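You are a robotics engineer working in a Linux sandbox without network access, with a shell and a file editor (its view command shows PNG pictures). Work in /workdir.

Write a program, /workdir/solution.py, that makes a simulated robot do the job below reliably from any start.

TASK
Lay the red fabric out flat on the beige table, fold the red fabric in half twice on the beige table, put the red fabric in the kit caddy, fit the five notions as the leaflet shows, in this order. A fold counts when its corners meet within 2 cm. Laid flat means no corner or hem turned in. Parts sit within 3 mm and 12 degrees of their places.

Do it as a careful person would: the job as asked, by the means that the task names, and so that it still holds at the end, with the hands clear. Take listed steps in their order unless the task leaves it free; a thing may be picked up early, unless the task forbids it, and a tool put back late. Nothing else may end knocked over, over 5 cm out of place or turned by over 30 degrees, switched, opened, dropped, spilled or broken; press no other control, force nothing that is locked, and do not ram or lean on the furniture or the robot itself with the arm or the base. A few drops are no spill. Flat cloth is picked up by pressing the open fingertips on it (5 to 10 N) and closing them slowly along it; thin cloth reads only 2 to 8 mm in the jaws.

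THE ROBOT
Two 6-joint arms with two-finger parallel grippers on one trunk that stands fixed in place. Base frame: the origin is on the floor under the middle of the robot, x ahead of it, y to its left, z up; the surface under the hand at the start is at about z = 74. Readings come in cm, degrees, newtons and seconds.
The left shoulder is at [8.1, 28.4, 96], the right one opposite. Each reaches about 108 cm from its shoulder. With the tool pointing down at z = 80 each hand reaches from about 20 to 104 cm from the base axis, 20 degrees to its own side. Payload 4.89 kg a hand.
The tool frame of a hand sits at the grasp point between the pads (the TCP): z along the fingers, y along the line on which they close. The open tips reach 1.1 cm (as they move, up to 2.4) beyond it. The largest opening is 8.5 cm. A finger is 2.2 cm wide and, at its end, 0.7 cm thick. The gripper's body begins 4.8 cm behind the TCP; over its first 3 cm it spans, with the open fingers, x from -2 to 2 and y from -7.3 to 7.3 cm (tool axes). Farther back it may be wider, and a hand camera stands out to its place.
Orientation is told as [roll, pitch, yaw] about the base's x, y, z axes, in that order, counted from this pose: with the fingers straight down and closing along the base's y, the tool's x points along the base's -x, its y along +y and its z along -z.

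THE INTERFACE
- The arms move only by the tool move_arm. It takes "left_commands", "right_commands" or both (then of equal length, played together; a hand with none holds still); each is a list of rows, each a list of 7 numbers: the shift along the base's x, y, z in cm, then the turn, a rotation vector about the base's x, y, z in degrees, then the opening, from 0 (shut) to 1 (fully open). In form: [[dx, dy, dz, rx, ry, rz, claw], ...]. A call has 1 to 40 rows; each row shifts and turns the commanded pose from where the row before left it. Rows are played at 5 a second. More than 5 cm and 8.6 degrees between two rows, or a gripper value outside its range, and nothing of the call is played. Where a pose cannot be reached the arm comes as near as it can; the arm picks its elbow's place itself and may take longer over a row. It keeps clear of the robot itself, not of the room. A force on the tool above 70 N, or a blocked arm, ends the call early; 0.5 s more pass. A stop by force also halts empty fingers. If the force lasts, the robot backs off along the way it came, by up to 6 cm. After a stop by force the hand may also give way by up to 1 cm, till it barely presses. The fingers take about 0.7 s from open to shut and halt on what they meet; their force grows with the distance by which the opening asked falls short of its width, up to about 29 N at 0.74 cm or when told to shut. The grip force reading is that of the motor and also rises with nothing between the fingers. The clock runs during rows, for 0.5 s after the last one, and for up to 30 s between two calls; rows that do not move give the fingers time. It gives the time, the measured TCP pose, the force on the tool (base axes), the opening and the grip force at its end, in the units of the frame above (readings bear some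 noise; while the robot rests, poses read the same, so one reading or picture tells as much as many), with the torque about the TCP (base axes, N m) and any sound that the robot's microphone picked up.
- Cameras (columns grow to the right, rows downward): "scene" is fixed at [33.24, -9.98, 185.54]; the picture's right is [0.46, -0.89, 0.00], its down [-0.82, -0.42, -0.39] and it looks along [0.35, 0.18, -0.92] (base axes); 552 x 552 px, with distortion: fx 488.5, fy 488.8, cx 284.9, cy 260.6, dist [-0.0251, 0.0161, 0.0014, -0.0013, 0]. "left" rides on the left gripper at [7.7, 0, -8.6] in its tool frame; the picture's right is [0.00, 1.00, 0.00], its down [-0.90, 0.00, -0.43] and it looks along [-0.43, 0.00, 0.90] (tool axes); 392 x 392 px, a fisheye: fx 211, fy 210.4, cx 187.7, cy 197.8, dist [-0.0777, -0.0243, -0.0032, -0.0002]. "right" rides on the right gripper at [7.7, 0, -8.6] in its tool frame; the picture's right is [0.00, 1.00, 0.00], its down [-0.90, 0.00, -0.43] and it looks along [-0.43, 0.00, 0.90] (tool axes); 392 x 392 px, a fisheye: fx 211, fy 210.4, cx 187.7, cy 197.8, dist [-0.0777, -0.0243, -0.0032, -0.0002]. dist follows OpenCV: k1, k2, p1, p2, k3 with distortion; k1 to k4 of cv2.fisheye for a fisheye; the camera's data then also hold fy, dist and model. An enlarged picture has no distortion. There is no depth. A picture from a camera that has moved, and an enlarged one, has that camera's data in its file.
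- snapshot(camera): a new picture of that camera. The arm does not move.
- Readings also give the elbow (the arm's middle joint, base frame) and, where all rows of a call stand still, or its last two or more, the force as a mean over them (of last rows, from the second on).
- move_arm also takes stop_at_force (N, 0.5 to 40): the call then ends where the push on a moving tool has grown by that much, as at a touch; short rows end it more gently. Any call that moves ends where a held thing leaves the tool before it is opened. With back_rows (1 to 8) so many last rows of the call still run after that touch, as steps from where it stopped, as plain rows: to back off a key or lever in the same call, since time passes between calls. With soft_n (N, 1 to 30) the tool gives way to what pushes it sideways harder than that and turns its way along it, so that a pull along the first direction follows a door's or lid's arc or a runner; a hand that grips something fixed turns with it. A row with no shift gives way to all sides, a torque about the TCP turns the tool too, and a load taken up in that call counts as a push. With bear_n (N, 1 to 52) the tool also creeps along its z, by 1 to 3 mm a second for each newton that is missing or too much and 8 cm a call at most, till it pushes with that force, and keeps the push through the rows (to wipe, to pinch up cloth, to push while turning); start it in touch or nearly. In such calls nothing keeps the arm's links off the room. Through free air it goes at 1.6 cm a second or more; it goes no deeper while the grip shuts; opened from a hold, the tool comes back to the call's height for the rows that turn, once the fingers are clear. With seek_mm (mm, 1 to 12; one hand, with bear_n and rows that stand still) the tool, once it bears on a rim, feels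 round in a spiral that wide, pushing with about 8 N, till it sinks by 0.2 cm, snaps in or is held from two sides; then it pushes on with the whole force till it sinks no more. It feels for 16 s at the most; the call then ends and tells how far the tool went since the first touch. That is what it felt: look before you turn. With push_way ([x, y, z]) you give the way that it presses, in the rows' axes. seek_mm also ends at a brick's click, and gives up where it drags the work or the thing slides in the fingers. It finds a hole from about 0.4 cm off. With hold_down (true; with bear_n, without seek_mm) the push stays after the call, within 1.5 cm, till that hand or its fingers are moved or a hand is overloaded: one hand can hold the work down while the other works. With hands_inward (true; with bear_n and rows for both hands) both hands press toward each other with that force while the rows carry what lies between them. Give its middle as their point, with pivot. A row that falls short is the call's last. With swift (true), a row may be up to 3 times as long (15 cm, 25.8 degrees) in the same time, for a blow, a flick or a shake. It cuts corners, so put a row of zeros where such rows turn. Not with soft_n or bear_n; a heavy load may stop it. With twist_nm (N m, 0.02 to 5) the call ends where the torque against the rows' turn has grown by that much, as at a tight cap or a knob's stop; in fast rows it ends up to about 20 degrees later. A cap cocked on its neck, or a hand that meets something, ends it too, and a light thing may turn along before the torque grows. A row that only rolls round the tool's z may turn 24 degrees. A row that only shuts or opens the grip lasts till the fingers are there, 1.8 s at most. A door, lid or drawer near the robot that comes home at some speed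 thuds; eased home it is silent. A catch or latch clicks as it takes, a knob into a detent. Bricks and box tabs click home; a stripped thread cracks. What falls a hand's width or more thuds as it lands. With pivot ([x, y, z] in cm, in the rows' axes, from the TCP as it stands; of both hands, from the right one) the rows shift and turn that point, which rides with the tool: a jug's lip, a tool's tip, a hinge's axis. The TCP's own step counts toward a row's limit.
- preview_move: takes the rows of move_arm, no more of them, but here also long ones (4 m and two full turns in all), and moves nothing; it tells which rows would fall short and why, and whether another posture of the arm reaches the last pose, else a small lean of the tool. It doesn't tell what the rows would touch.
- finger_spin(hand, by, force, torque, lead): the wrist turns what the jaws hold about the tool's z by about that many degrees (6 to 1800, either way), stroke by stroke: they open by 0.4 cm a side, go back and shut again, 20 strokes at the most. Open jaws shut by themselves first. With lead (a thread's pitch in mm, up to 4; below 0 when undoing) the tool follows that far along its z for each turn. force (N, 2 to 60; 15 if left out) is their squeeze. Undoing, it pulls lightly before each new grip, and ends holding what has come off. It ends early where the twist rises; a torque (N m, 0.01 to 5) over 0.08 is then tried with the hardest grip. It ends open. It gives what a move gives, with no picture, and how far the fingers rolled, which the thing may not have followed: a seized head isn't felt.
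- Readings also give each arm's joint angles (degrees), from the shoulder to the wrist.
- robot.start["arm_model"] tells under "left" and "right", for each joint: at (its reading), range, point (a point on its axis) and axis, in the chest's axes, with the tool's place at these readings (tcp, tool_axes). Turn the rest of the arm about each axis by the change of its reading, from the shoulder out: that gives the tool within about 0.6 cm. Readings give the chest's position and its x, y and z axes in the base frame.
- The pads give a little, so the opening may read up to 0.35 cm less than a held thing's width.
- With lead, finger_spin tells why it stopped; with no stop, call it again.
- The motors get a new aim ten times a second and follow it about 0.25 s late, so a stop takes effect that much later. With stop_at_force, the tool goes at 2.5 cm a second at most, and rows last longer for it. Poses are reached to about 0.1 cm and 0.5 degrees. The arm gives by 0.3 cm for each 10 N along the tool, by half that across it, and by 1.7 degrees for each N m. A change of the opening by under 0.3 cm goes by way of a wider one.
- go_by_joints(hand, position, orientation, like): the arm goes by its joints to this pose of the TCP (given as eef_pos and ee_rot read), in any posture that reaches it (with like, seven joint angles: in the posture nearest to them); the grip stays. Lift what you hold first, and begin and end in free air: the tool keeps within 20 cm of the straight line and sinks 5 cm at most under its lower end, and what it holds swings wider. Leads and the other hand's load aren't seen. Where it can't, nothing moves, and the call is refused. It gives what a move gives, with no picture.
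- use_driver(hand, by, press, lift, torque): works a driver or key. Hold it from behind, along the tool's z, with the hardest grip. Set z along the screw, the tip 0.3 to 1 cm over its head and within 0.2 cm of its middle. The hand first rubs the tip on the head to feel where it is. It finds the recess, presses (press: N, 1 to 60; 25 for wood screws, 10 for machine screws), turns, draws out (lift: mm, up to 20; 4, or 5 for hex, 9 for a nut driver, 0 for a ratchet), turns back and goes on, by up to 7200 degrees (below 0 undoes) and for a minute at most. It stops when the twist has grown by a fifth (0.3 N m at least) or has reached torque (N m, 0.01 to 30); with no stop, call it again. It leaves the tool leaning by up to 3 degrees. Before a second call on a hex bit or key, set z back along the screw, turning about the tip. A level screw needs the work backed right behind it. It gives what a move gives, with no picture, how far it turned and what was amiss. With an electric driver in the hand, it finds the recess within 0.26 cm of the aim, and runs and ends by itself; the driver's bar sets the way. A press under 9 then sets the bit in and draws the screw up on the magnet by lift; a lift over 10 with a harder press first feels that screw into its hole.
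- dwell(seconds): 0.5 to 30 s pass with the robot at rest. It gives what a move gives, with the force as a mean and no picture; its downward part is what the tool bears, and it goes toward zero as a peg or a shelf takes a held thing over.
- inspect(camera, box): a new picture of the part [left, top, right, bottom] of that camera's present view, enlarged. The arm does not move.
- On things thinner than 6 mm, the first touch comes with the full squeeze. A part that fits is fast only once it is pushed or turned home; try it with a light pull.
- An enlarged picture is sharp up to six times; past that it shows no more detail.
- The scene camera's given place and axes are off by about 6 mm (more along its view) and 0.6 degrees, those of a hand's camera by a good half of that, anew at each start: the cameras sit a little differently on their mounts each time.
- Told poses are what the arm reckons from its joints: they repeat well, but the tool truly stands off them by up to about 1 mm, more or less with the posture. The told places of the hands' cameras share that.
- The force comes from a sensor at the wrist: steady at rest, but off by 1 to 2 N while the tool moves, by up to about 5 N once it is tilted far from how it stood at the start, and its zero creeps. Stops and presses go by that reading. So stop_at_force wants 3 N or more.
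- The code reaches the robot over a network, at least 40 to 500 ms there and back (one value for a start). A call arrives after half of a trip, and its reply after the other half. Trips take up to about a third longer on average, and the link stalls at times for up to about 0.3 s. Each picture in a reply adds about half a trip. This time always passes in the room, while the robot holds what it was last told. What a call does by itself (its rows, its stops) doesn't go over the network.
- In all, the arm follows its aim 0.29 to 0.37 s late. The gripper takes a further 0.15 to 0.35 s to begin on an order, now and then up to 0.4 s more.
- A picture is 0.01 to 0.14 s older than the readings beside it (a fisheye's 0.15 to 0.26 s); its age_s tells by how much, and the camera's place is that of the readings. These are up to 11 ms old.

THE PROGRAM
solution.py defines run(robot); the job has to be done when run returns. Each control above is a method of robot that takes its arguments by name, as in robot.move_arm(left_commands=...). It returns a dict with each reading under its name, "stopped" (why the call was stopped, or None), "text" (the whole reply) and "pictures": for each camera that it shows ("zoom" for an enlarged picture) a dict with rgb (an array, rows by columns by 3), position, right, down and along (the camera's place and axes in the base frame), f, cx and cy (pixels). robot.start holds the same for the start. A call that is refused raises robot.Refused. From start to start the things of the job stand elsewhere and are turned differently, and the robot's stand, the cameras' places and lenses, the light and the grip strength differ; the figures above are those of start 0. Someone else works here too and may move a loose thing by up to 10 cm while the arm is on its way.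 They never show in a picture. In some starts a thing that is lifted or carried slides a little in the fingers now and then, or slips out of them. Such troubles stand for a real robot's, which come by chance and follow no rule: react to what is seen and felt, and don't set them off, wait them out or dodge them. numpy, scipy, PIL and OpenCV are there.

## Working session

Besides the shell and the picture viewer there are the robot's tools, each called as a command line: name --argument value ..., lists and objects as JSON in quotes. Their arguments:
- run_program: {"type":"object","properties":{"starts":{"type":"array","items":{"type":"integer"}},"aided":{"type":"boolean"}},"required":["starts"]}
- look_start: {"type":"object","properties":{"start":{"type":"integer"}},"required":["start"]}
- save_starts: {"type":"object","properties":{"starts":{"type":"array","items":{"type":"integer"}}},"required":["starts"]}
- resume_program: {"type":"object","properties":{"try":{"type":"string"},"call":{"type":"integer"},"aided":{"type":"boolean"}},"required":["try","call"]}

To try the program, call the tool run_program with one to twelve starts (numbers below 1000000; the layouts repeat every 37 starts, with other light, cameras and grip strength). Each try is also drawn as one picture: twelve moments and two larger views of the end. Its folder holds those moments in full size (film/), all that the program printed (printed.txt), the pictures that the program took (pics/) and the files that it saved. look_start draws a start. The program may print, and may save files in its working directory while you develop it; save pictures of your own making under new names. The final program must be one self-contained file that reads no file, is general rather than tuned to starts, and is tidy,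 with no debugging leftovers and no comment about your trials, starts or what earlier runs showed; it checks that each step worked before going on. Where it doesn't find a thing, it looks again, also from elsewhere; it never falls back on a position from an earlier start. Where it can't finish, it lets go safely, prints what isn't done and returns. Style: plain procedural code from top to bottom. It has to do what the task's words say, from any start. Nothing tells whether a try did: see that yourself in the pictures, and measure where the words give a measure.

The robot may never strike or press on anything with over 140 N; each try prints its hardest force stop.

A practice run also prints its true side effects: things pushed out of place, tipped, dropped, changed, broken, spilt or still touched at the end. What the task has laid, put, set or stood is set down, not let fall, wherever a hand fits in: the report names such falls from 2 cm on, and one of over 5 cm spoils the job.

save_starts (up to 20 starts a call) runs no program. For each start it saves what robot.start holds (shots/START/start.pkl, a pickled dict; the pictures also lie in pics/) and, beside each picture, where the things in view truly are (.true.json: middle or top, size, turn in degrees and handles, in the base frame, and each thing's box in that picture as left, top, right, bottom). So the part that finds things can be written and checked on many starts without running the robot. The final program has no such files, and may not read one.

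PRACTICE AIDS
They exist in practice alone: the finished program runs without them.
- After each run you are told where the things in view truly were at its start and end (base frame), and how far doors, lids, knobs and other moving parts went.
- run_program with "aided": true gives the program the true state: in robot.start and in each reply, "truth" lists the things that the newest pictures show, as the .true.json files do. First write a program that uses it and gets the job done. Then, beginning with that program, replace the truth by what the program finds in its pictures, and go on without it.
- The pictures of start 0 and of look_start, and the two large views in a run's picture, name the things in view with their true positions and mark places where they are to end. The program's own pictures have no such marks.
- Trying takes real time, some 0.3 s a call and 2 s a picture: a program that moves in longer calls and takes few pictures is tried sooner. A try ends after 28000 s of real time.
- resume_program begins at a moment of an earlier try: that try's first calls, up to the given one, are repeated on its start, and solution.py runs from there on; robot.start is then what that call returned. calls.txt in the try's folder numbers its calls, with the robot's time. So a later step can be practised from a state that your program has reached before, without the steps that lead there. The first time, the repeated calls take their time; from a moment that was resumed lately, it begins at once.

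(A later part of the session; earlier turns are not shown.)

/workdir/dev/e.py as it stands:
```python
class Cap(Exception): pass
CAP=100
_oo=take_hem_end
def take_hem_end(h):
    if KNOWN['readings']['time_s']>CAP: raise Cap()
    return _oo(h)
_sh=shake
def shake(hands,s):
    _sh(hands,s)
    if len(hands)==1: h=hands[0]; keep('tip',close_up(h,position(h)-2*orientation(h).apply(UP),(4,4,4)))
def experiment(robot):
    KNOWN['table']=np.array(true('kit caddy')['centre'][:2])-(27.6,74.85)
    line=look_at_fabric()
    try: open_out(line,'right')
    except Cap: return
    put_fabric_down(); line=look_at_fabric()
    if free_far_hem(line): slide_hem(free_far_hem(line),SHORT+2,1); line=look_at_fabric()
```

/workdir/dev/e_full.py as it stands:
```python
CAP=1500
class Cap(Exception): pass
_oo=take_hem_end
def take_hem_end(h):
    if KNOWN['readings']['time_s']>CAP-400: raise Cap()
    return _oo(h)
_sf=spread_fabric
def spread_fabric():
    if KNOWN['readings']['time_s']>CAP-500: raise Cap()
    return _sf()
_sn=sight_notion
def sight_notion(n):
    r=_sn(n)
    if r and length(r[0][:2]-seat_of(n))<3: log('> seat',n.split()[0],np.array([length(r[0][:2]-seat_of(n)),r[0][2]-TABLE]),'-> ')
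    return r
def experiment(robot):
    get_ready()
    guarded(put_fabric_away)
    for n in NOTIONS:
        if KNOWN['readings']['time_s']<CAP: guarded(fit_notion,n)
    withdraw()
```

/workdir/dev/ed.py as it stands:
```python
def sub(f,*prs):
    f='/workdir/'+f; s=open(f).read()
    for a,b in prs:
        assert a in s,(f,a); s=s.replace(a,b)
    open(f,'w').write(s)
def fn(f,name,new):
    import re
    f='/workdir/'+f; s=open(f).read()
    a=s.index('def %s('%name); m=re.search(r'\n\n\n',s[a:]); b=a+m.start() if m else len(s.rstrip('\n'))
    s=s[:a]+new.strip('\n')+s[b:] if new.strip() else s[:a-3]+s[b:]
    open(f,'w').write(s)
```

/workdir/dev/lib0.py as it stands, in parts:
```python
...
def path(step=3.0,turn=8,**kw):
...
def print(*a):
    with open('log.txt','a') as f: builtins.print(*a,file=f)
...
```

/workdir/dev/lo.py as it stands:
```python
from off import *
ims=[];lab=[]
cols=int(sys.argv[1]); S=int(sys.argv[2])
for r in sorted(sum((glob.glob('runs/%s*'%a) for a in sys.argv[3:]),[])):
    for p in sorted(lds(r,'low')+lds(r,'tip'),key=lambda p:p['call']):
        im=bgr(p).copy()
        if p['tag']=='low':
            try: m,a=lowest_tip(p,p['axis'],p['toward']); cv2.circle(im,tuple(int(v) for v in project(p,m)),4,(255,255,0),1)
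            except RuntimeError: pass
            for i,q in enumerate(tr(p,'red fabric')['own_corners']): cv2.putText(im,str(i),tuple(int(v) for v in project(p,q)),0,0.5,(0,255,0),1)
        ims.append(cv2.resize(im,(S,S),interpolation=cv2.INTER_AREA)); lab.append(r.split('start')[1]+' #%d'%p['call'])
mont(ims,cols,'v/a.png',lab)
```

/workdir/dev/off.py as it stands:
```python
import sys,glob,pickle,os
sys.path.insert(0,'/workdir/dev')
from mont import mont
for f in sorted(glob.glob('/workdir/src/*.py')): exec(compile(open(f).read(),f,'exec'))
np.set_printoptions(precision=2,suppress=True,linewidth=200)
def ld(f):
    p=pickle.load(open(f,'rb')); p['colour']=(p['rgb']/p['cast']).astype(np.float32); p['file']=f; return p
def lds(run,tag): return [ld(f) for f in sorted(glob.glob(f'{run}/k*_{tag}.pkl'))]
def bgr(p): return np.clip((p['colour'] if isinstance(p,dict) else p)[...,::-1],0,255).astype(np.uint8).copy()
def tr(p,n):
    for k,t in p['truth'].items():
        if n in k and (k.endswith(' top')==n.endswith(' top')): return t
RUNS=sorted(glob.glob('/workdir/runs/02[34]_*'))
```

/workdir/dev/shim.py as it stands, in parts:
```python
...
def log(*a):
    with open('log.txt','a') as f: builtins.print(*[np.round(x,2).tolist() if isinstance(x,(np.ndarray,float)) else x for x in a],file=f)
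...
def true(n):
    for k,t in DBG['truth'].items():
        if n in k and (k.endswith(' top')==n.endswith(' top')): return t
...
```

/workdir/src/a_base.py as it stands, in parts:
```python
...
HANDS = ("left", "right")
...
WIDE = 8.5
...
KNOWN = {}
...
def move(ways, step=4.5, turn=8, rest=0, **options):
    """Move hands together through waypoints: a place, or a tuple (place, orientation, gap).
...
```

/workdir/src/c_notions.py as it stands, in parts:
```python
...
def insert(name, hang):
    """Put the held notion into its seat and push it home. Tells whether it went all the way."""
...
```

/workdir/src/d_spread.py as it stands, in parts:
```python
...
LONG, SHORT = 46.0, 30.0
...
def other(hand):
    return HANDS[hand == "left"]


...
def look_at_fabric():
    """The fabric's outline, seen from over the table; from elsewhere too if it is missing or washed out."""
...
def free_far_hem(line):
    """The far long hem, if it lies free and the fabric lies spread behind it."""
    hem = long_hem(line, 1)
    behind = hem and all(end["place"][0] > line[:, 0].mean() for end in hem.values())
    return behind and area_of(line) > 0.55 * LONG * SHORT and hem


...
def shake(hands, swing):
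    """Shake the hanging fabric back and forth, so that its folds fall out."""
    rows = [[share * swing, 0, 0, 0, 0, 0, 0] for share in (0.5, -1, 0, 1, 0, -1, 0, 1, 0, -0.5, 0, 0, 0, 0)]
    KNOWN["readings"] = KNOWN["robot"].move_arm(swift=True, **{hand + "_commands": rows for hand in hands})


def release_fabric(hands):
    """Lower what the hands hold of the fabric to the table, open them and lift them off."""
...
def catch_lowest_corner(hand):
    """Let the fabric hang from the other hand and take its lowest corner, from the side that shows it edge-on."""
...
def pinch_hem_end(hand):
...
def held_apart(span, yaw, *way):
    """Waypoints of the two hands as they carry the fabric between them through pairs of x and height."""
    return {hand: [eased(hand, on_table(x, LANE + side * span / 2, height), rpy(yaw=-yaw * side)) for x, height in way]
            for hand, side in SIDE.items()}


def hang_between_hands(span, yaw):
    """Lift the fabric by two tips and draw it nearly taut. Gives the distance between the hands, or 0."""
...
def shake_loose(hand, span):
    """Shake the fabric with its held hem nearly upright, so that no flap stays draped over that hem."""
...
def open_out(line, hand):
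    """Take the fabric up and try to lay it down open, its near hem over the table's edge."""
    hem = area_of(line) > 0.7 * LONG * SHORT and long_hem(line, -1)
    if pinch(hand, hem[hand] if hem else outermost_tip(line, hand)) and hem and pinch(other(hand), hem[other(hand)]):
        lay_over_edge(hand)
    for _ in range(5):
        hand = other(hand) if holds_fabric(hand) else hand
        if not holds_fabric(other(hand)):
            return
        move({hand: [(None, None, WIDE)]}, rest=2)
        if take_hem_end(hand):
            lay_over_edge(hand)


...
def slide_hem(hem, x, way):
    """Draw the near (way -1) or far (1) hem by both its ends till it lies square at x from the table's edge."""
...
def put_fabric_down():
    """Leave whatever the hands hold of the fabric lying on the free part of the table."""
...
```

```bash
cd /workdir && for r in runs/050_*; do echo $r; grep -E '^>|Error|TRUE hang' $r/log.txt | sed -E "s/\{'place.*\}//" | cut -c1-190; done; cd /workdir && python3 dev/lo.py 6 290 050
```

```text
runs/050_start38
> pinch #8 t15 right  -> True 
TRUE hang#15 [[72.1, -13.2, 113.4], [63.5, -20.5, 93.3], [60.1, -11.5, 103.2], [66.8, -17.5, 138.9]] 30:26.4 21:13.8 32:36.8 01:23.0 31:45.8 02:15.8 0.12 140.6
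TRUE hang#17 [[72.3, -13.3, 113.5], [63.2, -20.6, 93.4], [60.6, -11.3, 103.1], [66.8, -17.5, 138.9]] 30:26.3 21:13.7 32:36.9 01:23.2 31:45.7 02:15.8 0.12 140.6
> catch_lowest_corner #19 t50 left -> True ['c1', [-0.46, 0.38, 1.75], [6.73, 11.29], 0.16]
> hang_between_hands #22 t57 48.92 90 -> 48.92 
> pinch #34 t85 left  1.85 -> True 
> hang_between_hands #38 t93 42.0 90 -> 38.53 
> take_hem_end #41 t101 left -> True 
> hang_between_hands #45 t108 43.0 45 -> 39.53 
runs/050_start39
> pinch #8 t16 right  -> True 
TRUE hang#15 [[65.3, -13.9, 109.9], [72.8, -16.8, 92.9], [65.3, -16.1, 103.4], [71.7, -20.4, 134.1]] 30:25.9 21:12.9 32:31.7 01:18.8 31:41.4 02:6.9 0.11 139.3
TRUE hang#17 [[66.4, -13.6, 110.0], [73.2, -18.2, 92.9], [66.4, -15.4, 103.5], [71.9, -20.6, 134.6]] 30:26.2 21:12.9 32:32.0 01:19.0 31:41.8 02:6.7 0.12 139.3
> catch_lowest_corner #19 t50 left -> True ['c1', [-2.43, 2.41, 1.87], [5.84, 6.15], 0.16]
> hang_between_hands #22 t58 48.92 90 -> 48.92 
> pinch #34 t88 left  1.85 -> True 
> hang_between_hands #38 t97 42.0 90 -> 34.76 
> take_hem_end #41 t105 left -> True 
> hang_between_hands #44 t113 43.0 45 -> 0 
runs/050_start43
> pinch #8 t17 right  -> False 
runs/050_start44
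> pinch #8 t17 right  -> True 
TRUE hang#15 [[68.1, -23.4, 113.3], [59.0, -11.1, 98.0], [70.1, -31.6, 103.9], [66.9, -23.1, 138.5]] 30:25.2 21:24.0 32:35.8 01:21.6 31:43.0 02:12.6 0.14 140.0
TRUE hang#17 [[68.4, -23.8, 113.4], [59.5, -11.4, 97.8], [70.3, -32.1, 104.1], [66.9, -23.2, 138.4]] 30:25.1 21:24.2 32:35.6 01:21.8 31:42.9 02:12.6 0.13 140.0
> catch_lowest_corner #19 t55 left -> True ['c1', [1.23, -1.23, 1.2], [13.73, 17.62], 0.16]
> hang_between_hands #22 t64 48.92 90 -> 48.92 
> pinch #34 t94 left  1.85 -> True 
> hang_between_hands #38 t103 42.0 90 -> 36.76 
> take_hem_end #41 t112 left -> True 
> hang_between_hands #45 t120 43.0 45 -> 36.23 
```

View /workdir/v/a.png

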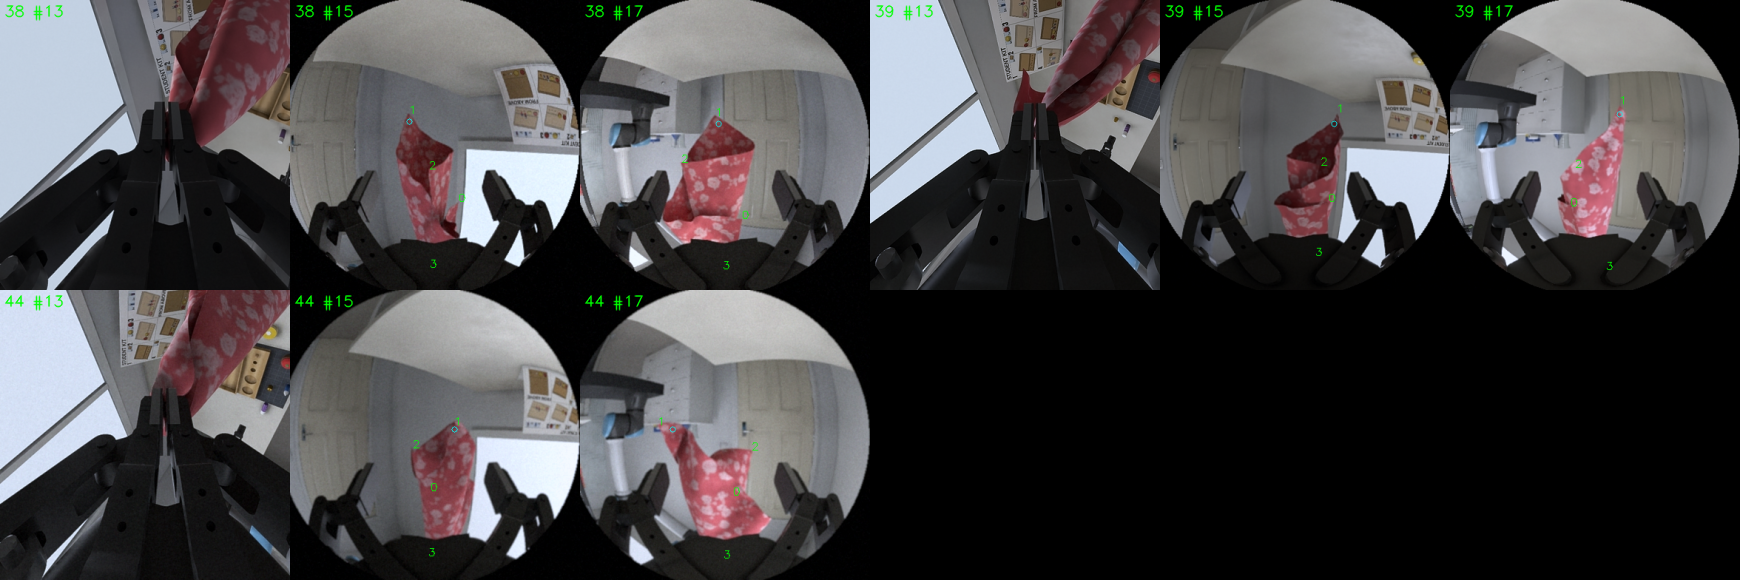

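```bash
cd /workdir && cat dev/fab.py dev/zc.py; ls runs/050_start38/*.pkl; python3 dev/fab.py 4 1 050_start38:0:99 050_start39:0:99 050_start44:0:99
```

```text
from t1 import *
# usage: fab.py cols scale run:from:to ...
cols,sc=int(sys.argv[1]),float(sys.argv[2])
ims=[];lab=[]
for a in sys.argv[3:]:
    r,lo,hi=a.split(':'); r='runs/'+r
    for p in sorted(lds(r,'fab'),key=lambda p:p['call']):
        if int(lo)<=p['call']<=int(hi):
            T=np.array(p['known']['table']); ims.append(draw(p,p['line'],T,sc)[:int(48*sc)]); lab.append(r.split('start')[-1]+' #%d'%p['call'])
mont(ims,cols,'v/a.png',lab)
from off import *
# zc.py cols run:call:corner
ims=[];lab=[]
for a in sys.argv[2:]:
    r,n,k=a.split(':'); p=ld(glob.glob(f'runs/{r}/k{int(n):03d}_fab.pkl')[0]); t=tr(p,'red fabric'); c=np.array(t['own_corners'][int(k)][:2])
    pts=grid(c-(9,7),c+(4,7),0.3,0.055); im=bgr(sample(p,p['colour'],pts))
    for i,q in enumerate(t['own_corners']): cv2.circle(im,tuple(int(v) for v in ((np.array(q[:2])-(c-(9,7)))/0.055)[::-1]),2,(0,255,0),1)
    ims.append(im); lab.append(a[9:])
mont(ims,int(sys.argv[1]),'v/a.png',lab)
runs/050_start38/k004_fab.pkl
runs/050_start38/k013_tip.pkl
runs/050_start38/k015_low.pkl
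runs/050_start38/k017_low.pkl
runs/050_start38/k030_fab.pkl
runs/050_start38/k055_fab.pkl
```

View /workdir/v/a.png

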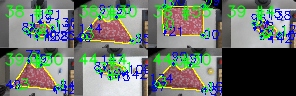

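```bash
cd /workdir && python3 dev/fab.py 4 6 050_start38:20:99 050_start39:20:99 050_start44:20:99
```

```text
(no output)
```

View /workdir/v/a.png

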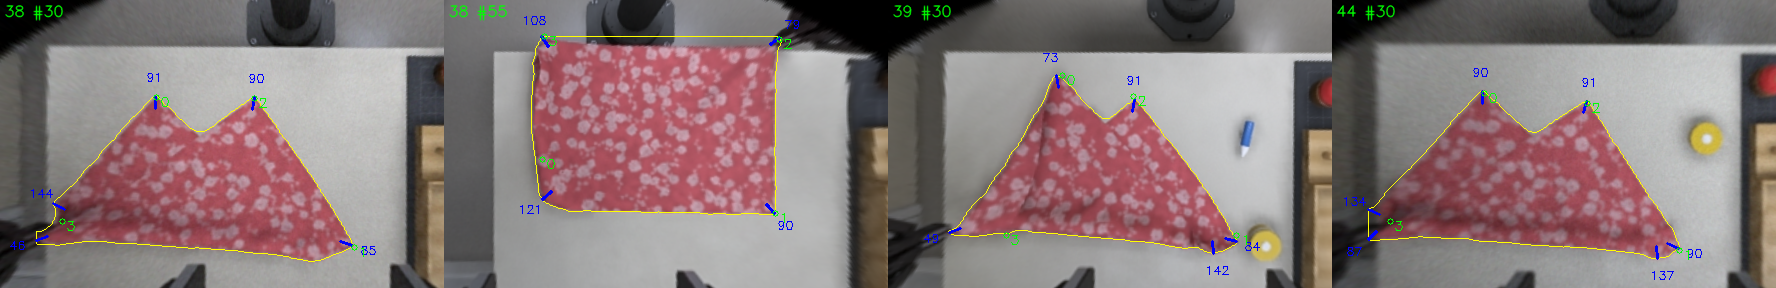

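```bash
cd /workdir && python3 - <<'E'
import sys; sys.path.insert(0,'dev')
from ed import *
F='src/d_spread.py'
fn(F,'take_hem_end','''
def take_diagonal(hand):
    """Let go with this hand and take the corner that hangs farthest from the other. Gives their distance, or 0."""
    move({hand: [(None, None, WIDE)]}, rest=2)
    return catch_lowest_corner(hand) and hang_between_hands(np.hypot(LONG, SHORT) - 6, 90)


def take_hem_end(hand, span):
    """Change over from a diagonal to a long hem with this hand. Tells whether both hands hold on.

    Laid down by the diagonal between the hands, the fabric shows its other two corners.
    """
    shake(HANDS, 8)
    move(held_apart(span, 90, (-3, 32), (-3, 18), (9, 7), (29, 5)), step=3)
    release_fabric([hand])
    span = pinch_hem_end(hand) and hang_between_hands(LONG - 4, 90)
    if span:
        shake_loose(hand, span)
    return all(map(holds_fabric, HANDS))
''')
sub(F,('''    for _ in range(5):
        hand = other(hand) if''','''    for handover in range(6):
        hand = other(hand) if'''),
('''        move({hand: [(None, None, WIDE)]}, rest=2)
        if take_hem_end(hand):
''','''        span = take_diagonal(hand)
        if span and handover > 0 and take_hem_end(hand, span):
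'''))
for f in('dev/e_air.py','dev/e_full.py'):
    s=open(f).read().replace('take_hem_end','take_diagonal'); open(f,'w').write(s)
E
cat > dev/e_air.py <<'E'
class Cap(Exception): pass
CAP=200
_oo=take_diagonal
def take_diagonal(h):
    if KNOWN['readings']['time_s']>CAP: raise Cap()
    return _oo(h)
def experiment(robot):
    KNOWN['table']=np.array(true('kit caddy')['centre'][:2])-(27.6,74.85)
    line=look_at_fabric()
    for hand in ('right','right','left'):
        try: open_out(line,hand)
        except Cap: return
        put_fabric_down(); line=look_at_fabric()
        if free_far_hem(line): slide_hem(free_far_hem(line),SHORT+2,1); line=look_at_fabric(); return
E
cp dev/e_air.py dev/e.py; bash dev/b.sh
cat > dev/ai.py <<'E'
import sys,glob,re
for r in sorted(glob.glob('/workdir/runs/%s_*'%sys.argv[1])):
    o=[];last=''
    for l in open(r+'/log.txt'):
        if l.startswith('  #'): op=dict(re.findall(r' ([lr])\d+ \[.*? o([\d.]+)',l))
        if l.startswith('> pinch'): w=l.split(); o.append('P%s%s'%(w[4][0],op.get(w[4][0]) if '-> True' in l else 'X'))
        elif l.startswith('> catch'):
            w=l.split(); d=eval(l[l.index('['):]) if '[' in l else ['?',[0]*3,[0,0],0]
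            o.append('C%s%s(%.0f|%.1f,%.1f|%.0f|%.2f)%s'%(w[4][0],d[0][1:],hang,(d[1][0]**2+d[1][1]**2)**.5,d[1][2],min(d[2]),d[3],'' if '-> True' in l else 'X'))
        elif l.startswith('TRUE hang'): hang=140-min(c[2] for c in eval(l[l.index('['):l.index(']]')+2]))
        elif l.startswith('> hang_b'): o.append('H%.0f'%float(l.split('->')[1]))
        elif l.startswith('TRUE look'): last=l[l.index(']]')+2:].strip(); o.append('L'+l.split()[1][4:])
        elif 'Error' in l and not l.startswith(' '): o.append(l.strip()[:50])
        elif l.startswith('real'): o.append('t'+l.split()[-1])
        elif l.startswith('> spread'): o.append('FLAT['+last+']')
    print(r.split('start')[1],' '.join(o),'\n     ',last)
E
```

```text
(no output)
```

run_program --starts '[38,39,40,43,44,45,47,49,52,54,55,56]' --aided true

```text
start 38: the program ran to its end; ended at 342 s after 128 calls; force stops 0; side effects: none; picture: runs/051_start38/film.png
truly, at the start (base frame, cm): red fabric middle [60.2, -6.3, 76.2], its own corners [[67.5, -11.2, 74.6], [58.5, 4.8, 74.6], [62.2, -9.7, 78.7], [61.6, -21.8, 74.1]], 20% lying open; beige table top [81.5, 32.0, 74.0], turned 90.0 degrees; kit caddy top [70.3, 35.0, 75.1], turned -90.0 degrees; fabric glue pen middle [53.1, 55.3, 77.6], turned -159.0 degrees; round tape measure middle [45.8, 40.8, 75.4], turned -90.0 degrees; brass thimble middle [47.3, 64.6, 75.1], turned 3.0 degrees; pincushion middle [43.0, 26.6, 76.3], turned -43.0 degrees; chalk liner middle [48.3, 33.8, 77.3], turned 168.0 degrees; kit caddy middle [66.2, 35.0, 76.0], turned -90.0 degrees; black class mat middle [61.0, 35.0, 74.1], turned -90.0 degrees; leaflet middle [97.0, 12.2, 87.3], turned -81.0 degrees
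truly, at the end (base frame, cm): red fabric middle [55.8, -12.0, 74.1], its own corners [[40.9, -34.6, 74.1], [40.9, 10.5, 74.1], [70.6, 10.9, 74.1], [70.4, -34.7, 74.1]], 100% lying open; beige table top [81.5, 32.0, 74.0], turned 90.0 degrees; kit caddy top [70.3, 35.0, 75.1], turned -90.0 degrees; fabric glue pen middle [53.1, 55.3, 77.6], turned -159.0 degrees; round tape measure middle [45.8, 40.8, 75.4], turned -90.0 degrees; brass thimble middle [47.3, 64.6, 75.1], turned 3.0 degrees; pincushion middle [43.0, 26.6, 76.3], turned -43.0 degrees; chalk liner middle [48.3, 33.8, 77.3], turned 168.0 degrees; black class mat middle [61.0, 35.0, 74.1], turned -90.0 degrees; kit caddy middle [66.2, 35.0, 76.0], turned -90.0 degrees

start 39: the program ran to its end; ended at 288 s after 86 calls; force stops 0; side effects: kit fabric is still touched; picture: runs/051_start39/film.png
truly, at the start (base frame, cm): red fabric middle [75.7, -6.9, 76.1], its own corners [[82.0, -12.6, 74.3], [79.8, 4.2, 74.6], [79.8, -9.4, 78.6], [69.5, -20.8, 74.1]], 20% lying open; beige table top [96.5, 27.0, 74.0], turned 90.0 degrees; kit caddy top [85.3, 30.0, 75.1], turned -90.0 degrees; fabric glue pen middle [63.1, 55.6, 77.6], turned 55.0 degrees; round tape measure middle [81.3, 8.4, 75.1], turned 39.0 degrees; brass thimble middle [69.3, 54.0, 75.1], turned 105.0 degrees; pincushion middle [60.6, 19.7, 76.3], turned -168.0 degrees; chalk liner middle [65.2, 6.7, 77.0], turned -60.0 degrees; black class mat middle [76.0, 30.0, 74.1], turned -90.0 degrees; kit caddy middle [81.2, 30.0, 76.0], turned -90.0 degrees
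truly, at the end (base frame, cm): red fabric middle [68.3, -28.8, 85.3], its own corners [[67.7, -39.6, 107.2], [59.6, -16.4, 74.1], [67.2, -11.0, 75.6], [65.6, -39.2, 83.4]], 22% lying open; beige table top [96.5, 27.0, 74.0], turned 90.0 degrees; kit caddy top [85.3, 30.0, 75.1], turned -90.0 degrees; fabric glue pen middle [63.1, 55.6, 77.6], turned 55.0 degrees; round tape measure middle [87.1, 7.9, 75.1], turned 35.0 degrees; brass thimble middle [69.3, 54.0, 75.1], turned 105.0 degrees; pincushion middle [60.6, 19.7, 76.3], turned -168.0 degrees; chalk liner middle [68.0, 7.5, 74.8], turned -87.0 degrees; kit caddy middle [81.2, 30.0, 76.0], turned -90.0 degrees

start 40: the program ran to its end; ended at 241 s after 87 calls; force stops 0; side effects: kit fabric is still touched; picture: runs/051_start40/film.png
truly, at the start (base frame, cm): red fabric middle [64.8, -15.5, 76.2], its own corners [[72.5, -21.1, 74.3], [65.8, -5.2, 74.6], [66.6, -17.5, 78.7], [63.0, -31.8, 74.1]], 21% lying open; beige table top [86.5, 22.0, 74.0], turned 90.0 degrees; kit caddy top [75.3, 25.0, 75.1], turned -90.0 degrees; fabric glue pen middle [50.3, 44.6, 75.0], turned -166.0 degrees; round tape measure middle [50.8, 30.8, 75.4], turned -90.0 degrees; brass thimble middle [52.3, 47.8, 75.1], turned 164.0 degrees; pincushion middle [50.8, 17.9, 76.3], turned -90.0 degrees; chalk liner middle [52.9, 0.9, 77.0], turned 167.0 degrees; black class mat middle [66.0, 25.0, 74.1], turned -90.0 degrees; kit caddy middle [71.2, 25.0, 76.0], turned -90.0 degrees
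truly, at the end (base frame, cm): red fabric middle [66.8, -21.0, 74.6], its own corners [[72.5, -48.7, 77.1], [53.9, -10.8, 74.1], [73.8, 4.6, 74.5], [59.0, -24.2, 74.1]], 46% lying open; beige table top [86.5, 22.0, 74.0], turned 90.0 degrees; kit caddy top [75.3, 25.0, 75.1], turned -90.0 degrees; fabric glue pen middle [50.3, 44.6, 75.0], turned -166.0 degrees; round tape measure middle [50.8, 30.8, 75.4], turned -90.0 degrees; brass thimble middle [52.3, 47.8, 75.1], turned 164.0 degrees; pincushion middle [50.8, 17.9, 76.3], turned -90.0 degrees; chalk liner middle [55.4, 0.8, 74.8], turned 87.0 degrees; kit caddy middle [71.2, 25.0, 76.0], turned -90.0 degrees; black class mat middle [66.0, 25.0, 74.1], turned -90.0 degrees; leaflet middle [101.8, 3.2, 87.3], turned -79.0 degrees

start 43: the program ran to its end; ended at 241 s after 82 calls; force stops 0; side effects: none; picture: runs/051_start43/film.png
truly, at the start (base frame, cm): red fabric middle [68.0, -15.0, 75.9], its own corners [[73.8, -20.8, 75.3], [74.1, -4.6, 74.1], [66.1, -21.0, 78.4], [62.0, -28.2, 74.1]], 19% lying open; beige table top [86.5, 22.0, 74.0], turned 90.0 degrees; kit caddy top [75.3, 25.0, 75.1], turned -90.0 degrees; fabric glue pen middle [45.4, 23.9, 77.9], turned 149.0 degrees; round tape measure middle [59.9, 3.3, 75.1], turned 33.0 degrees; brass thimble middle [54.1, 32.2, 75.4], turned 134.0 degrees; pincushion middle [49.2, 17.5, 76.3], turned 29.0 degrees; chalk liner middle [47.7, 33.4, 77.3], turned -117.0 degrees; kit caddy middle [71.2, 25.0, 76.0], turned -90.0 degrees; black class mat middle [66.0, 25.0, 74.1], turned -90.0 degrees
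truly, at the end (base frame, cm): red fabric middle [61.7, -22.1, 74.1], its own corners [[46.9, -45.0, 74.3], [46.8, 0.5, 74.1], [76.5, 0.8, 74.1], [76.4, -44.9, 74.1]], 100% lying open; beige table top [86.5, 22.0, 74.0], turned 90.0 degrees; kit caddy top [75.3, 25.0, 75.1], turned -90.0 degrees; fabric glue pen middle [45.4, 23.9, 77.9], turned 149.0 degrees; round tape measure middle [59.9, 3.3, 75.1], turned 33.0 degrees; brass thimble middle [54.1, 32.2, 75.4], turned 134.0 degrees; pincushion middle [49.2, 17.5, 76.3], turned 29.0 degrees; chalk liner middle [47.7, 33.4, 77.3], turned -117.0 degrees; black class mat middle [66.0, 25.0, 74.1], turned -90.0 degrees; kit caddy middle [71.2, 25.0, 76.0], turned -90.0 degrees

start 44: the program ran to its end; ended at 352 s after 130 calls; force stops 0; side effects: none; picture: runs/051_start44/film.png
truly, at the start (base frame, cm): red fabric middle [68.1, -12.9, 76.4], its own corners [[74.7, -16.6, 76.0], [67.2, -3.0, 74.8], [70.3, -15.9, 79.8], [68.1, -28.7, 74.1]], 18% lying open; beige table top [96.5, 27.0, 74.0], turned 90.0 degrees; kit caddy top [85.3, 30.0, 75.1], turned -90.0 degrees; fabric glue pen middle [61.8, 48.6, 75.0], turned 0.0 degrees; round tape measure middle [68.9, 8.6, 75.1], turned 121.0 degrees; brass thimble middle [62.5, 34.4, 75.4], turned -14.0 degrees; pincushion middle [59.9, 18.4, 76.3], turned 143.0 degrees; chalk liner middle [56.8, 30.7, 77.3], turned -24.0 degrees; black class mat middle [76.0, 30.0, 74.1], turned -90.0 degrees; kit caddy middle [81.2, 30.0, 76.0], turned -90.0 degrees
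truly, at the end (base frame, cm): red fabric middle [71.3, -16.7, 74.1], its own corners [[56.3, -39.3, 74.1], [56.4, 5.9, 74.1], [86.0, 5.9, 74.1], [85.7, -39.5, 74.1]], 99% lying open; beige table top [96.5, 27.0, 74.0], turned 90.0 degrees; kit caddy top [85.3, 30.0, 75.1], turned -90.0 degrees; fabric glue pen middle [61.8, 48.6, 75.0], turned 0.0 degrees; round tape measure middle [68.9, 8.6, 75.1], turned 121.0 degrees; brass thimble middle [62.5, 34.4, 75.4], turned -14.0 degrees; pincushion middle [59.9, 18.4, 76.3], turned 143.0 degrees; chalk liner middle [56.8, 30.7, 77.3], turned -24.0 degrees; black class mat middle [76.0, 30.0, 74.1], turned -90.0 degrees; kit caddy middle [81.2, 30.0, 76.0], turned -90.0 degrees

start 45: the program ran to its end; ended at 404 s after 135 calls; force stops 0; side effects: none; picture: runs/051_start45/film.png
truly, at the start (base frame, cm): red fabric middle [64.7, -17.1, 76.2], its own corners [[71.7, -20.7, 76.1], [62.6, -6.5, 75.9], [66.2, -20.0, 78.2], [62.7, -33.9, 74.1]], 20% lying open; beige table top [86.5, 27.0, 74.0], turned 90.0 degrees; kit caddy top [75.3, 30.0, 75.1], turned -90.0 degrees; fabric glue pen middle [57.6, 51.7, 77.6], turned 114.0 degrees; round tape measure middle [50.8, 35.8, 75.4], turned -90.0 degrees; brass thimble middle [52.3, 49.6, 75.1], turned 129.0 degrees; pincushion middle [48.6, 20.6, 76.3], turned -22.0 degrees; chalk liner middle [45.7, 44.4, 77.3], turned 100.0 degrees; black class mat middle [66.0, 30.0, 74.1], turned -90.0 degrees; kit caddy middle [71.2, 30.0, 76.0], turned -90.0 degrees
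truly, at the end (base frame, cm): red fabric middle [61.4, -16.9, 74.1], its own corners [[46.4, -39.7, 74.3], [46.8, 5.7, 74.1], [76.2, 5.6, 74.1], [76.1, -39.5, 74.1]], 99% lying open; beige table top [86.5, 27.0, 74.0], turned 90.0 degrees; kit caddy top [75.3, 30.0, 75.1], turned -90.0 degrees; fabric glue pen middle [57.6, 51.7, 77.6], turned 114.0 degrees; round tape measure middle [50.8, 35.8, 75.4], turned -90.0 degrees; brass thimble middle [52.3, 49.6, 75.1], turned 129.0 degrees; pincushion middle [48.6, 20.6, 76.3], turned -22.0 degrees; chalk liner middle [45.7, 44.4, 77.3], turned 100.0 degrees; black class mat middle [66.0, 30.0, 74.1], turned -90.0 degrees; kit caddy middle [71.2, 30.0, 76.0], turned -90.0 degrees

start 47: the program ran to its end; ended at 362 s after 129 calls; force stops 0; side effects: none; picture: runs/051_start47/film.png
truly, at the start (base frame, cm): red fabric middle [73.2, -15.4, 75.9], its own corners [[80.1, -20.1, 75.1], [73.0, -2.6, 75.1], [70.7, -22.0, 77.6], [73.4, -31.2, 74.1]], 21% lying open; beige table top [91.5, 27.0, 74.0], turned 90.0 degrees; kit caddy top [80.3, 30.0, 75.1], turned -90.0 degrees; fabric glue pen middle [51.5, 33.7, 77.9], turned -167.0 degrees; round tape measure middle [56.8, 4.2, 75.1], turned 13.0 degrees; brass thimble middle [57.0, 52.1, 75.1], turned 93.0 degrees; pincushion middle [51.6, 27.0, 76.3], turned -40.0 degrees; chalk liner middle [55.9, 20.3, 77.3], turned -173.0 degrees; black class mat middle [71.0, 30.0, 74.1], turned -90.0 degrees; kit caddy middle [76.2, 30.0, 76.0], turned -90.0 degrees
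truly, at the end (base frame, cm): red fabric middle [66.1, -17.0, 74.2], its own corners [[51.3, -39.7, 74.1], [52.3, 5.1, 74.2], [80.5, 5.8, 74.1], [80.5, -39.1, 74.1]], 99% lying open; beige table top [91.5, 27.0, 74.0], turned 90.0 degrees; kit caddy top [80.3, 30.0, 75.1], turned -90.0 degrees; fabric glue pen middle [51.5, 33.7, 77.9], turned -167.0 degrees; round tape measure middle [56.8, 4.2, 75.1], turned 13.0 degrees; brass thimble middle [57.0, 52.1, 75.1], turned 93.0 degrees; pincushion middle [51.6, 27.0, 76.3], turned -40.0 degrees; chalk liner middle [55.9, 20.3, 77.3], turned -173.0 degrees; black class mat middle [71.0, 30.0, 74.1], turned -90.0 degrees; kit caddy middle [76.2, 30.0, 76.0], turned -90.0 degrees

start 49: the program ran to its end; ended at 339 s after 112 calls; force stops 0; side effects: kit fabric is still touched; picture: runs/051_start49/film.png
truly, at the start (base frame, cm): red fabric middle [67.4, -7.9, 76.3], its own corners [[72.6, -13.9, 75.8], [69.8, 4.3, 74.2], [68.0, -12.8, 79.3], [63.4, -22.3, 74.1]], 19% lying open; beige table top [91.5, 27.0, 74.0], turned 90.0 degrees; kit caddy top [80.3, 30.0, 75.1], turned -90.0 degrees; fabric glue pen middle [68.7, 5.3, 77.6], turned 121.0 degrees; round tape measure middle [54.7, 40.6, 75.4], turned -54.0 degrees; brass thimble middle [52.6, 52.9, 75.1], turned -92.0 degrees; pincushion middle [52.6, 28.5, 76.3], turned 12.0 degrees; chalk liner middle [62.9, 9.9, 77.0], turned 21.0 degrees; black class mat middle [71.0, 30.0, 74.1], turned -90.0 degrees; kit caddy middle [76.2, 30.0, 76.0], turned -90.0 degrees
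truly, at the end (base frame, cm): red fabric middle [60.2, -16.1, 74.2], its own corners [[45.4, -38.2, 73.4], [45.9, 5.0, 74.7], [73.9, 6.5, 74.5], [71.2, -36.6, 74.1]], 90% lying open; beige table top [91.5, 27.0, 74.0], turned 90.0 degrees; kit caddy top [80.3, 30.0, 75.1], turned -90.0 degrees; fabric glue pen middle [69.4, 3.6, 75.0], turned -90.0 degrees; round tape measure middle [54.7, 40.6, 75.4], turned -54.0 degrees; brass thimble middle [52.6, 52.9, 75.1], turned -92.0 degrees; pincushion middle [52.6, 28.5, 76.3], turned 12.0 degrees; chalk liner middle [62.9, 9.9, 77.0], turned 21.0 degrees; black class mat middle [71.0, 30.0, 74.1], turned -90.0 degrees; kit caddy middle [76.2, 30.0, 76.0], turned -90.0 degrees

start 52: the program ran to its end; ended at 325 s after 110 calls; force stops 0; side effects: kit fabric is still touched; picture: runs/051_start52/film.png
truly, at the start (base frame, cm): red fabric middle [64.2, -15.2, 76.4], its own corners [[71.9, -19.9, 74.6], [63.3, -3.8, 74.4], [65.9, -17.8, 77.8], [63.8, -30.4, 74.1]], 20% lying open; beige table top [91.5, 27.0, 74.0], turned 90.0 degrees; kit caddy top [80.3, 30.0, 75.1], turned -90.0 degrees; fabric glue pen middle [56.4, 20.7, 77.9], turned -10.0 degrees; round tape measure middle [55.8, 40.4, 75.4], turned -74.0 degrees; brass thimble middle [50.2, 33.3, 75.4], turned -89.0 degrees; pincushion middle [60.3, -2.3, 76.0], turned -180.0 degrees; chalk liner middle [59.2, 28.6, 77.3], turned -146.0 degrees; black class mat middle [71.0, 30.0, 74.1], turned -90.0 degrees; kit caddy middle [76.2, 30.0, 76.0], turned -90.0 degrees
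truly, at the end (base frame, cm): red fabric middle [60.7, -16.7, 74.2], its own corners [[45.9, -38.2, 74.0], [46.3, 4.5, 75.1], [74.8, 5.6, 76.3], [75.1, -39.2, 74.1]], 93% lying open; beige table top [91.5, 27.0, 74.0], turned 90.0 degrees; kit caddy top [80.3, 30.0, 75.1], turned -90.0 degrees; fabric glue pen middle [56.4, 20.7, 77.9], turned -10.0 degrees; round tape measure middle [55.8, 40.4, 75.4], turned -74.0 degrees; brass thimble middle [50.2, 33.3, 75.4], turned -89.0 degrees; pincushion middle [75.3, -2.9, 76.0], turned 164.0 degrees; chalk liner middle [59.2, 28.6, 77.3], turned -146.0 degrees; black class mat middle [71.0, 30.0, 74.1], turned -90.0 degrees; kit caddy middle [76.2, 30.0, 76.0], turned -90.0 degrees

start 54: the program ran to its end; ended at 321 s after 121 calls; force stops 1, the hardest at 70 N; side effects: kit cushion is still touched; picture: runs/051_start54/film.png
truly, at the start (base frame, cm): red fabric middle [78.4, -24.2, 76.4], its own corners [[87.4, -27.1, 75.1], [73.5, -16.4, 75.6], [82.8, -26.3, 77.5], [82.9, -38.8, 74.1]], 18% lying open; beige table top [96.5, 22.0, 74.0], turned 90.0 degrees; kit caddy top [85.3, 25.0, 75.1], turned -90.0 degrees; fabric glue pen middle [57.5, 11.3, 77.9], turned 66.0 degrees; round tape measure middle [57.6, 31.3, 75.4], turned -57.0 degrees; brass thimble middle [59.0, 53.5, 75.1], turned 107.0 degrees; pincushion middle [69.3, -4.4, 76.0], turned 141.0 degrees; chalk liner middle [61.6, 18.0, 77.3], turned -96.0 degrees; black class mat middle [76.0, 25.0, 74.1], turned -90.0 degrees; kit caddy middle [81.2, 25.0, 76.0], turned -90.0 degrees
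truly, at the end (base frame, cm): red fabric middle [64.8, -20.9, 74.0], its own corners [[50.0, -42.7, 72.6], [52.9, -1.6, 71.1], [78.7, 2.2, 74.1], [78.2, -43.4, 74.1]], 90% lying open; beige table top [96.5, 22.0, 74.0], turned 90.0 degrees; kit caddy top [85.3, 25.0, 75.1], turned -90.0 degrees; fabric glue pen middle [57.5, 11.3, 77.9], turned 66.0 degrees; round tape measure middle [57.6, 31.3, 75.4], turned -57.0 degrees; brass thimble middle [59.0, 53.5, 75.1], turned 107.0 degrees; pincushion middle [81.2, -4.4, 76.0], turned 143.0 degrees; chalk liner middle [61.6, 18.0, 77.3], turned -96.0 degrees; kit caddy middle [81.2, 25.0, 76.0], turned -90.0 degrees; black class mat middle [76.0, 25.0, 74.1], turned -90.0 degrees; leaflet middle [111.0, 5.4, 87.3], turned -94.0 degrees
EXC

start 55: the program ran to its end; ended at 221 s after 86 calls; force stops 0; side effects: none; picture: runs/051_start55/film.png
truly, at the start (base frame, cm): red fabric middle [70.9, -16.6, 76.4], its own corners [[78.6, -19.9, 76.8], [71.7, -7.0, 74.1], [73.7, -17.5, 78.2], [72.2, -33.3, 74.2]], 20% lying open; beige table top [91.5, 27.0, 74.0], turned 90.0 degrees; kit caddy top [80.3, 30.0, 75.1], turned -90.0 degrees; fabric glue pen middle [52.4, 29.3, 77.9], turned 153.0 degrees; round tape measure middle [52.5, 35.4, 75.4], turned 122.0 degrees; brass thimble middle [55.6, 18.2, 75.4], turned -61.0 degrees; pincushion middle [62.1, 53.4, 76.0], turned -31.0 degrees; chalk liner middle [54.7, 23.4, 77.3], turned 71.0 degrees; kit caddy middle [76.2, 30.0, 76.0], turned -90.0 degrees; black class mat middle [71.0, 30.0, 74.1], turned -90.0 degrees
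truly, at the end (base frame, cm): red fabric middle [66.0, -17.3, 74.1], its own corners [[50.9, -40.1, 74.1], [51.3, 5.4, 74.1], [80.8, 5.5, 74.1], [80.6, -40.2, 74.1]], 100% lying open; beige table top [91.5, 27.0, 74.0], turned 90.0 degrees; kit caddy top [80.3, 30.0, 75.1], turned -90.0 degrees; fabric glue pen middle [52.4, 29.3, 77.9], turned 153.0 degrees; round tape measure middle [52.5, 35.4, 75.4], turned 122.0 degrees; brass thimble middle [55.6, 18.2, 75.4], turned -61.0 degrees; pincushion middle [62.1, 53.4, 76.0], turned -31.0 degrees; chalk liner middle [54.7, 23.4, 77.3], turned 71.0 degrees; black class mat middle [71.0, 30.0, 74.1], turned -90.0 degrees; kit caddy middle [76.2, 30.0, 76.0], turned -90.0 degrees

start 56: the program ran to its end; ended at 200 s after 66 calls; force stops 0; side effects: kit fabric is still touched; picture: runs/051_start56/film.png
truly, at the start (base frame, cm): red fabric middle [67.3, -19.6, 76.2], its own corners [[74.5, -24.1, 75.7], [63.4, -9.4, 75.4], [68.3, -22.7, 78.7], [67.7, -35.6, 74.1]], 19% lying open; beige table top [86.5, 22.0, 74.0], turned 90.0 degrees; kit caddy top [75.3, 25.0, 75.1], turned -90.0 degrees; fabric glue pen middle [47.7, 25.4, 77.9], turned 9.0 degrees; round tape measure middle [59.5, 1.3, 75.1], turned -128.0 degrees; brass thimble middle [44.4, 18.9, 75.3], turned 121.0 degrees; pincushion middle [53.5, 44.7, 76.0], turned -54.0 degrees; chalk liner middle [47.9, 31.5, 77.3], turned -148.0 degrees; black class mat middle [66.0, 25.0, 74.1], turned -90.0 degrees; kit caddy middle [71.2, 25.0, 76.0], turned -90.0 degrees
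truly, at the end (base frame, cm): red fabric middle [50.7, -21.4, 74.5], its own corners [[40.2, -44.5, 74.7], [42.3, -1.4, 70.5], [69.2, -3.2, 74.1], [50.3, -31.1, 74.0]], 57% lying open; beige table top [86.5, 22.0, 74.0], turned 90.0 degrees; kit caddy top [75.3, 25.0, 75.1], turned -90.0 degrees; fabric glue pen middle [47.7, 25.4, 77.9], turned 9.0 degrees; round tape measure middle [59.5, 1.3, 75.1], turned -128.0 degrees; brass thimble middle [44.4, 18.9, 75.3], turned 121.0 degrees; pincushion middle [53.5, 44.7, 76.0], turned -54.0 degrees; chalk liner middle [47.9, 31.5, 77.3], turned -148.0 degrees; kit caddy middle [71.2, 25.0, 76.0], turned -90.0 degrees; black class mat middle [66.0, 25.0, 74.1], turned -90.0 degrees
```

```bash
cd /workdir; python3 dev/ai.py 051
```

```text
38 L#4 Pr0.20 Cl1(47|0.0,1.4|7|0.16) H49 Cr3(50|2.4,2.5|6|0.16) H49 L#42 Pr0.20 H42 H43 L#65 Cl2(52|1.2,1.3|10|0.16) H49 L#86 Pl0.16 H42 H42 L#110 L#117 L#128 t341.4 
      30:29.5 21:29.7 32:45.6 01:45.1 31:54.0 02:54.3 1.0 74.7
39 L#4 Pr0.16 Cl1(38|4.3,0.1|20|0.20) H44 Cr3(45|0.9,1.9|5|0.16) H49 L#43 Pr0.16 H36 H36 Cl2(51|2.0,2.7|5|0.16) H49 L#79 Pl0.08 H0 t288.0 
      30:26.5 21:23.2 32:45.6 01:45.0 31:26.8 02:53.7 0.6 77.5
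40 L#4 Pr0.17 Cl1(46|0.3,1.9|4|0.17) H49 Cr3(50|2.4,1.6|4|0.21) H49 L#42 Pr0.21 H42 H41 L#66 Cl2(51|2.0,1.2|9|0.17) H49 L#87 t241.3 
      30:28.1 21:25.2 32:32.4 01:42.3 31:14.3 02:53.4 0.46 77.4
43 L#4 Pr0.15 Cl1(46|0.2,0.9|6|0.15) H49 Cr3(52|0.1,1.4|8|0.15) H49 L#42 Pr0.19 H42 H43 L#64 L#71 L#82 t240.2 
      30:29.5 21:29.7 32:45.7 01:45.5 31:54.2 02:54.5 1.0 74.6
44 L#4 Pr0.20 Cl1(42|3.6,-0.0|14|0.16) H49 Cr3(46|0.9,1.1|3|0.12) H49 L#42 Pr0.20 H39 H38 L#67 Cl2(51|1.6,1.2|6|0.16) H49 L#88 Pl0.16 H42 H42 L#112 L#119 L#130 t351.1 
      30:29.4 21:29.6 32:45.4 01:45.2 31:54.0 02:54.1 0.99 74.7
45 L#4 Pr0.14 Cl1(51|0.8,1.8|3|0.22) H49 Cr3(52|1.7,1.0|7|0.14) H49 L#42 Pr0.22 H42 H43 L#64 Cl2(51|2.8,1.3|10|0.14) H49 L#85 PlX L#93 Pl0.22 H40 H41 L#117 L#124 L#135 t403.6 
      30:29.7 21:29.4 32:45.1 01:45.4 31:53.9 02:54.2 0.99 74.7
47 L#4 Pr0.15 Cl1(53|6.3,2.1|12|0.15) H49 Cr3(49|1.2,1.6|8|0.15) H49 L#42 Pr0.15 H42 H43 L#65 Cl2(48|2.8,0.6|14|0.15) H49 L#86 Pl0.15 H41 H41 L#111 L#118 L#129 t361.4 
      30:29.2 21:28.2 32:44.9 01:44.8 31:52.4 02:54.1 0.99 76.8
49 L#4 Pr0.16 Cl1(46|0.2,1.5|6|0.16) H49 Cr3(50|1.4,0.7|5|0.16) H49 L#42 Pr0.20 H42 H41 L#66 Cl2(51|3.5,2.4|13|0.16) H49 L#87 Pl0.20 H41 H41 L#112 t338.4 
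      30:25.9 21:28.0 32:43.2 01:43.2 31:48.7 02:53.0 0.9 76.3
52 L#4 Pr0.23 Cl1(41|2.9,1.5|6|0.17) H49 Cr3(51|3.0,1.2|8|0.17) H49 L#42 Pr0.21 H42 H41 L#65 Cl2(50|2.9,-0.1|10|0.17) H49 L#86 Pl0.17 H42 H41 L#110 t324.3 
      30:29.2 21:28.5 32:44.9 01:42.7 31:52.3 02:52.5 0.93 77.5
54 L#4 Pr0.20 Cl1(48|0.3,2.1|5|0.20) H49 Cr3(50|0.9,2.0|2|0.20) H49 L#42 Pr0.20 H42 H41 L#66 Cl2(50|3.9,2.3|6|0.20) H49 L#87 Pl0.40 H39 H40 L#112 L#119 RuntimeError: an arm met something t321.2 
      30:28.2 21:26.3 32:45.7 01:41.2 31:49.0 02:53.4 0.9 75.4
55 L#4 Pr0.16 Cl1(48|1.7,1.3|5|0.16) H49 Cr3(50|0.3,1.4|6|0.16) H49 L#42 Pr0.20 H42 H43 L#65 L#72 L#76 L#86 t220.8 
      30:29.7 21:29.5 32:45.7 01:45.5 31:54.2 02:54.5 1.0 75.0
56 L#4 Pr0.16 Cl1(46|0.3,1.6|5|0.20) H49 Cr3(51|1.3,1.5|8|0.16) H49 L#42 Pr0.20 H42 H42 L#66 t200.2 
      30:16.8 21:27.2 32:33.7 01:43.4 31:31.0 02:50.5 0.57 77.2
```

```bash
cd /workdir && python3 dev/fab.py 4 5.5 $(for s in 38 40 43 44 45 47 49 52 54 55 56; do echo 051_start$s:60:68; done) 051_start49:100:120; for s in 38 40 44 45 47 49 52 54 56; do grep 'TRUE look#6' runs/051_start$s/log.txt | cut -c1-130; done
```

```text
TRUE look#65 area 344 [[36.1, -34.5, 73.8], [37.5, 6.8, 63.6], [51.5, 4.2, 74.1], [30.6, -15.9, 62.8]] 30:22.3 21:17.7 32:31.1 01:
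TRUE look#66 area 629 [[40.4, -44.2, 74.9], [41.5, -1.7, 69.0], [67.0, -4.1, 74.1], [48.4, -29.5, 75.6]] 30:16.8 21:26.1 32:31.5 0
TRUE look#67 area 598 [[51.4, -36.4, 74.1], [52.0, 6.3, 73.7], [78.7, -3.4, 74.1], [59.8, -24.2, 74.8]] 30:14.8 21:28.4 32:28.1 01
TRUE look#64 area 522 [[41.1, -39.3, 75.2], [43.4, 3.4, 76.6], [46.1, -3.5, 74.1], [65.9, -24.5, 74.1]] 30:28.9 21:7.8 32:28.9 01:
TRUE look#65 area 756 [[45.9, -39.6, 74.2], [52.5, 4.5, 74.1], [53.2, -9.6, 74.1], [74.2, -37.3, 74.1]] 30:28.4 21:14.1 32:34.8 01
TRUE look#66 area 980 [[45.7, -38.7, 74.8], [44.8, 0.3, 73.3], [68.2, -11.4, 74.1], [74.1, -37.9, 74.1]] 30:28.4 21:26.2 32:27.1 0
TRUE look#65 area 515 [[47.1, -37.2, 75.6], [47.3, 3.4, 72.9], [56.5, -17.1, 76.0], [66.7, -36.2, 74.2]] 30:19.7 21:22.7 32:21.7 0
TRUE look#66 area 1199 [[50.7, -43.9, 76.0], [51.2, -0.3, 71.6], [77.6, 0.1, 78.2], [76.9, -44.3, 74.2]] 30:26.3 21:27.2 32:44.6 0
TRUE look#66 area 767 [[40.2, -44.5, 74.7], [42.3, -1.4, 70.5], [69.2, -3.2, 74.1], [50.3, -31.1, 74.0]] 30:16.8 21:27.2 32:33.7 0
```

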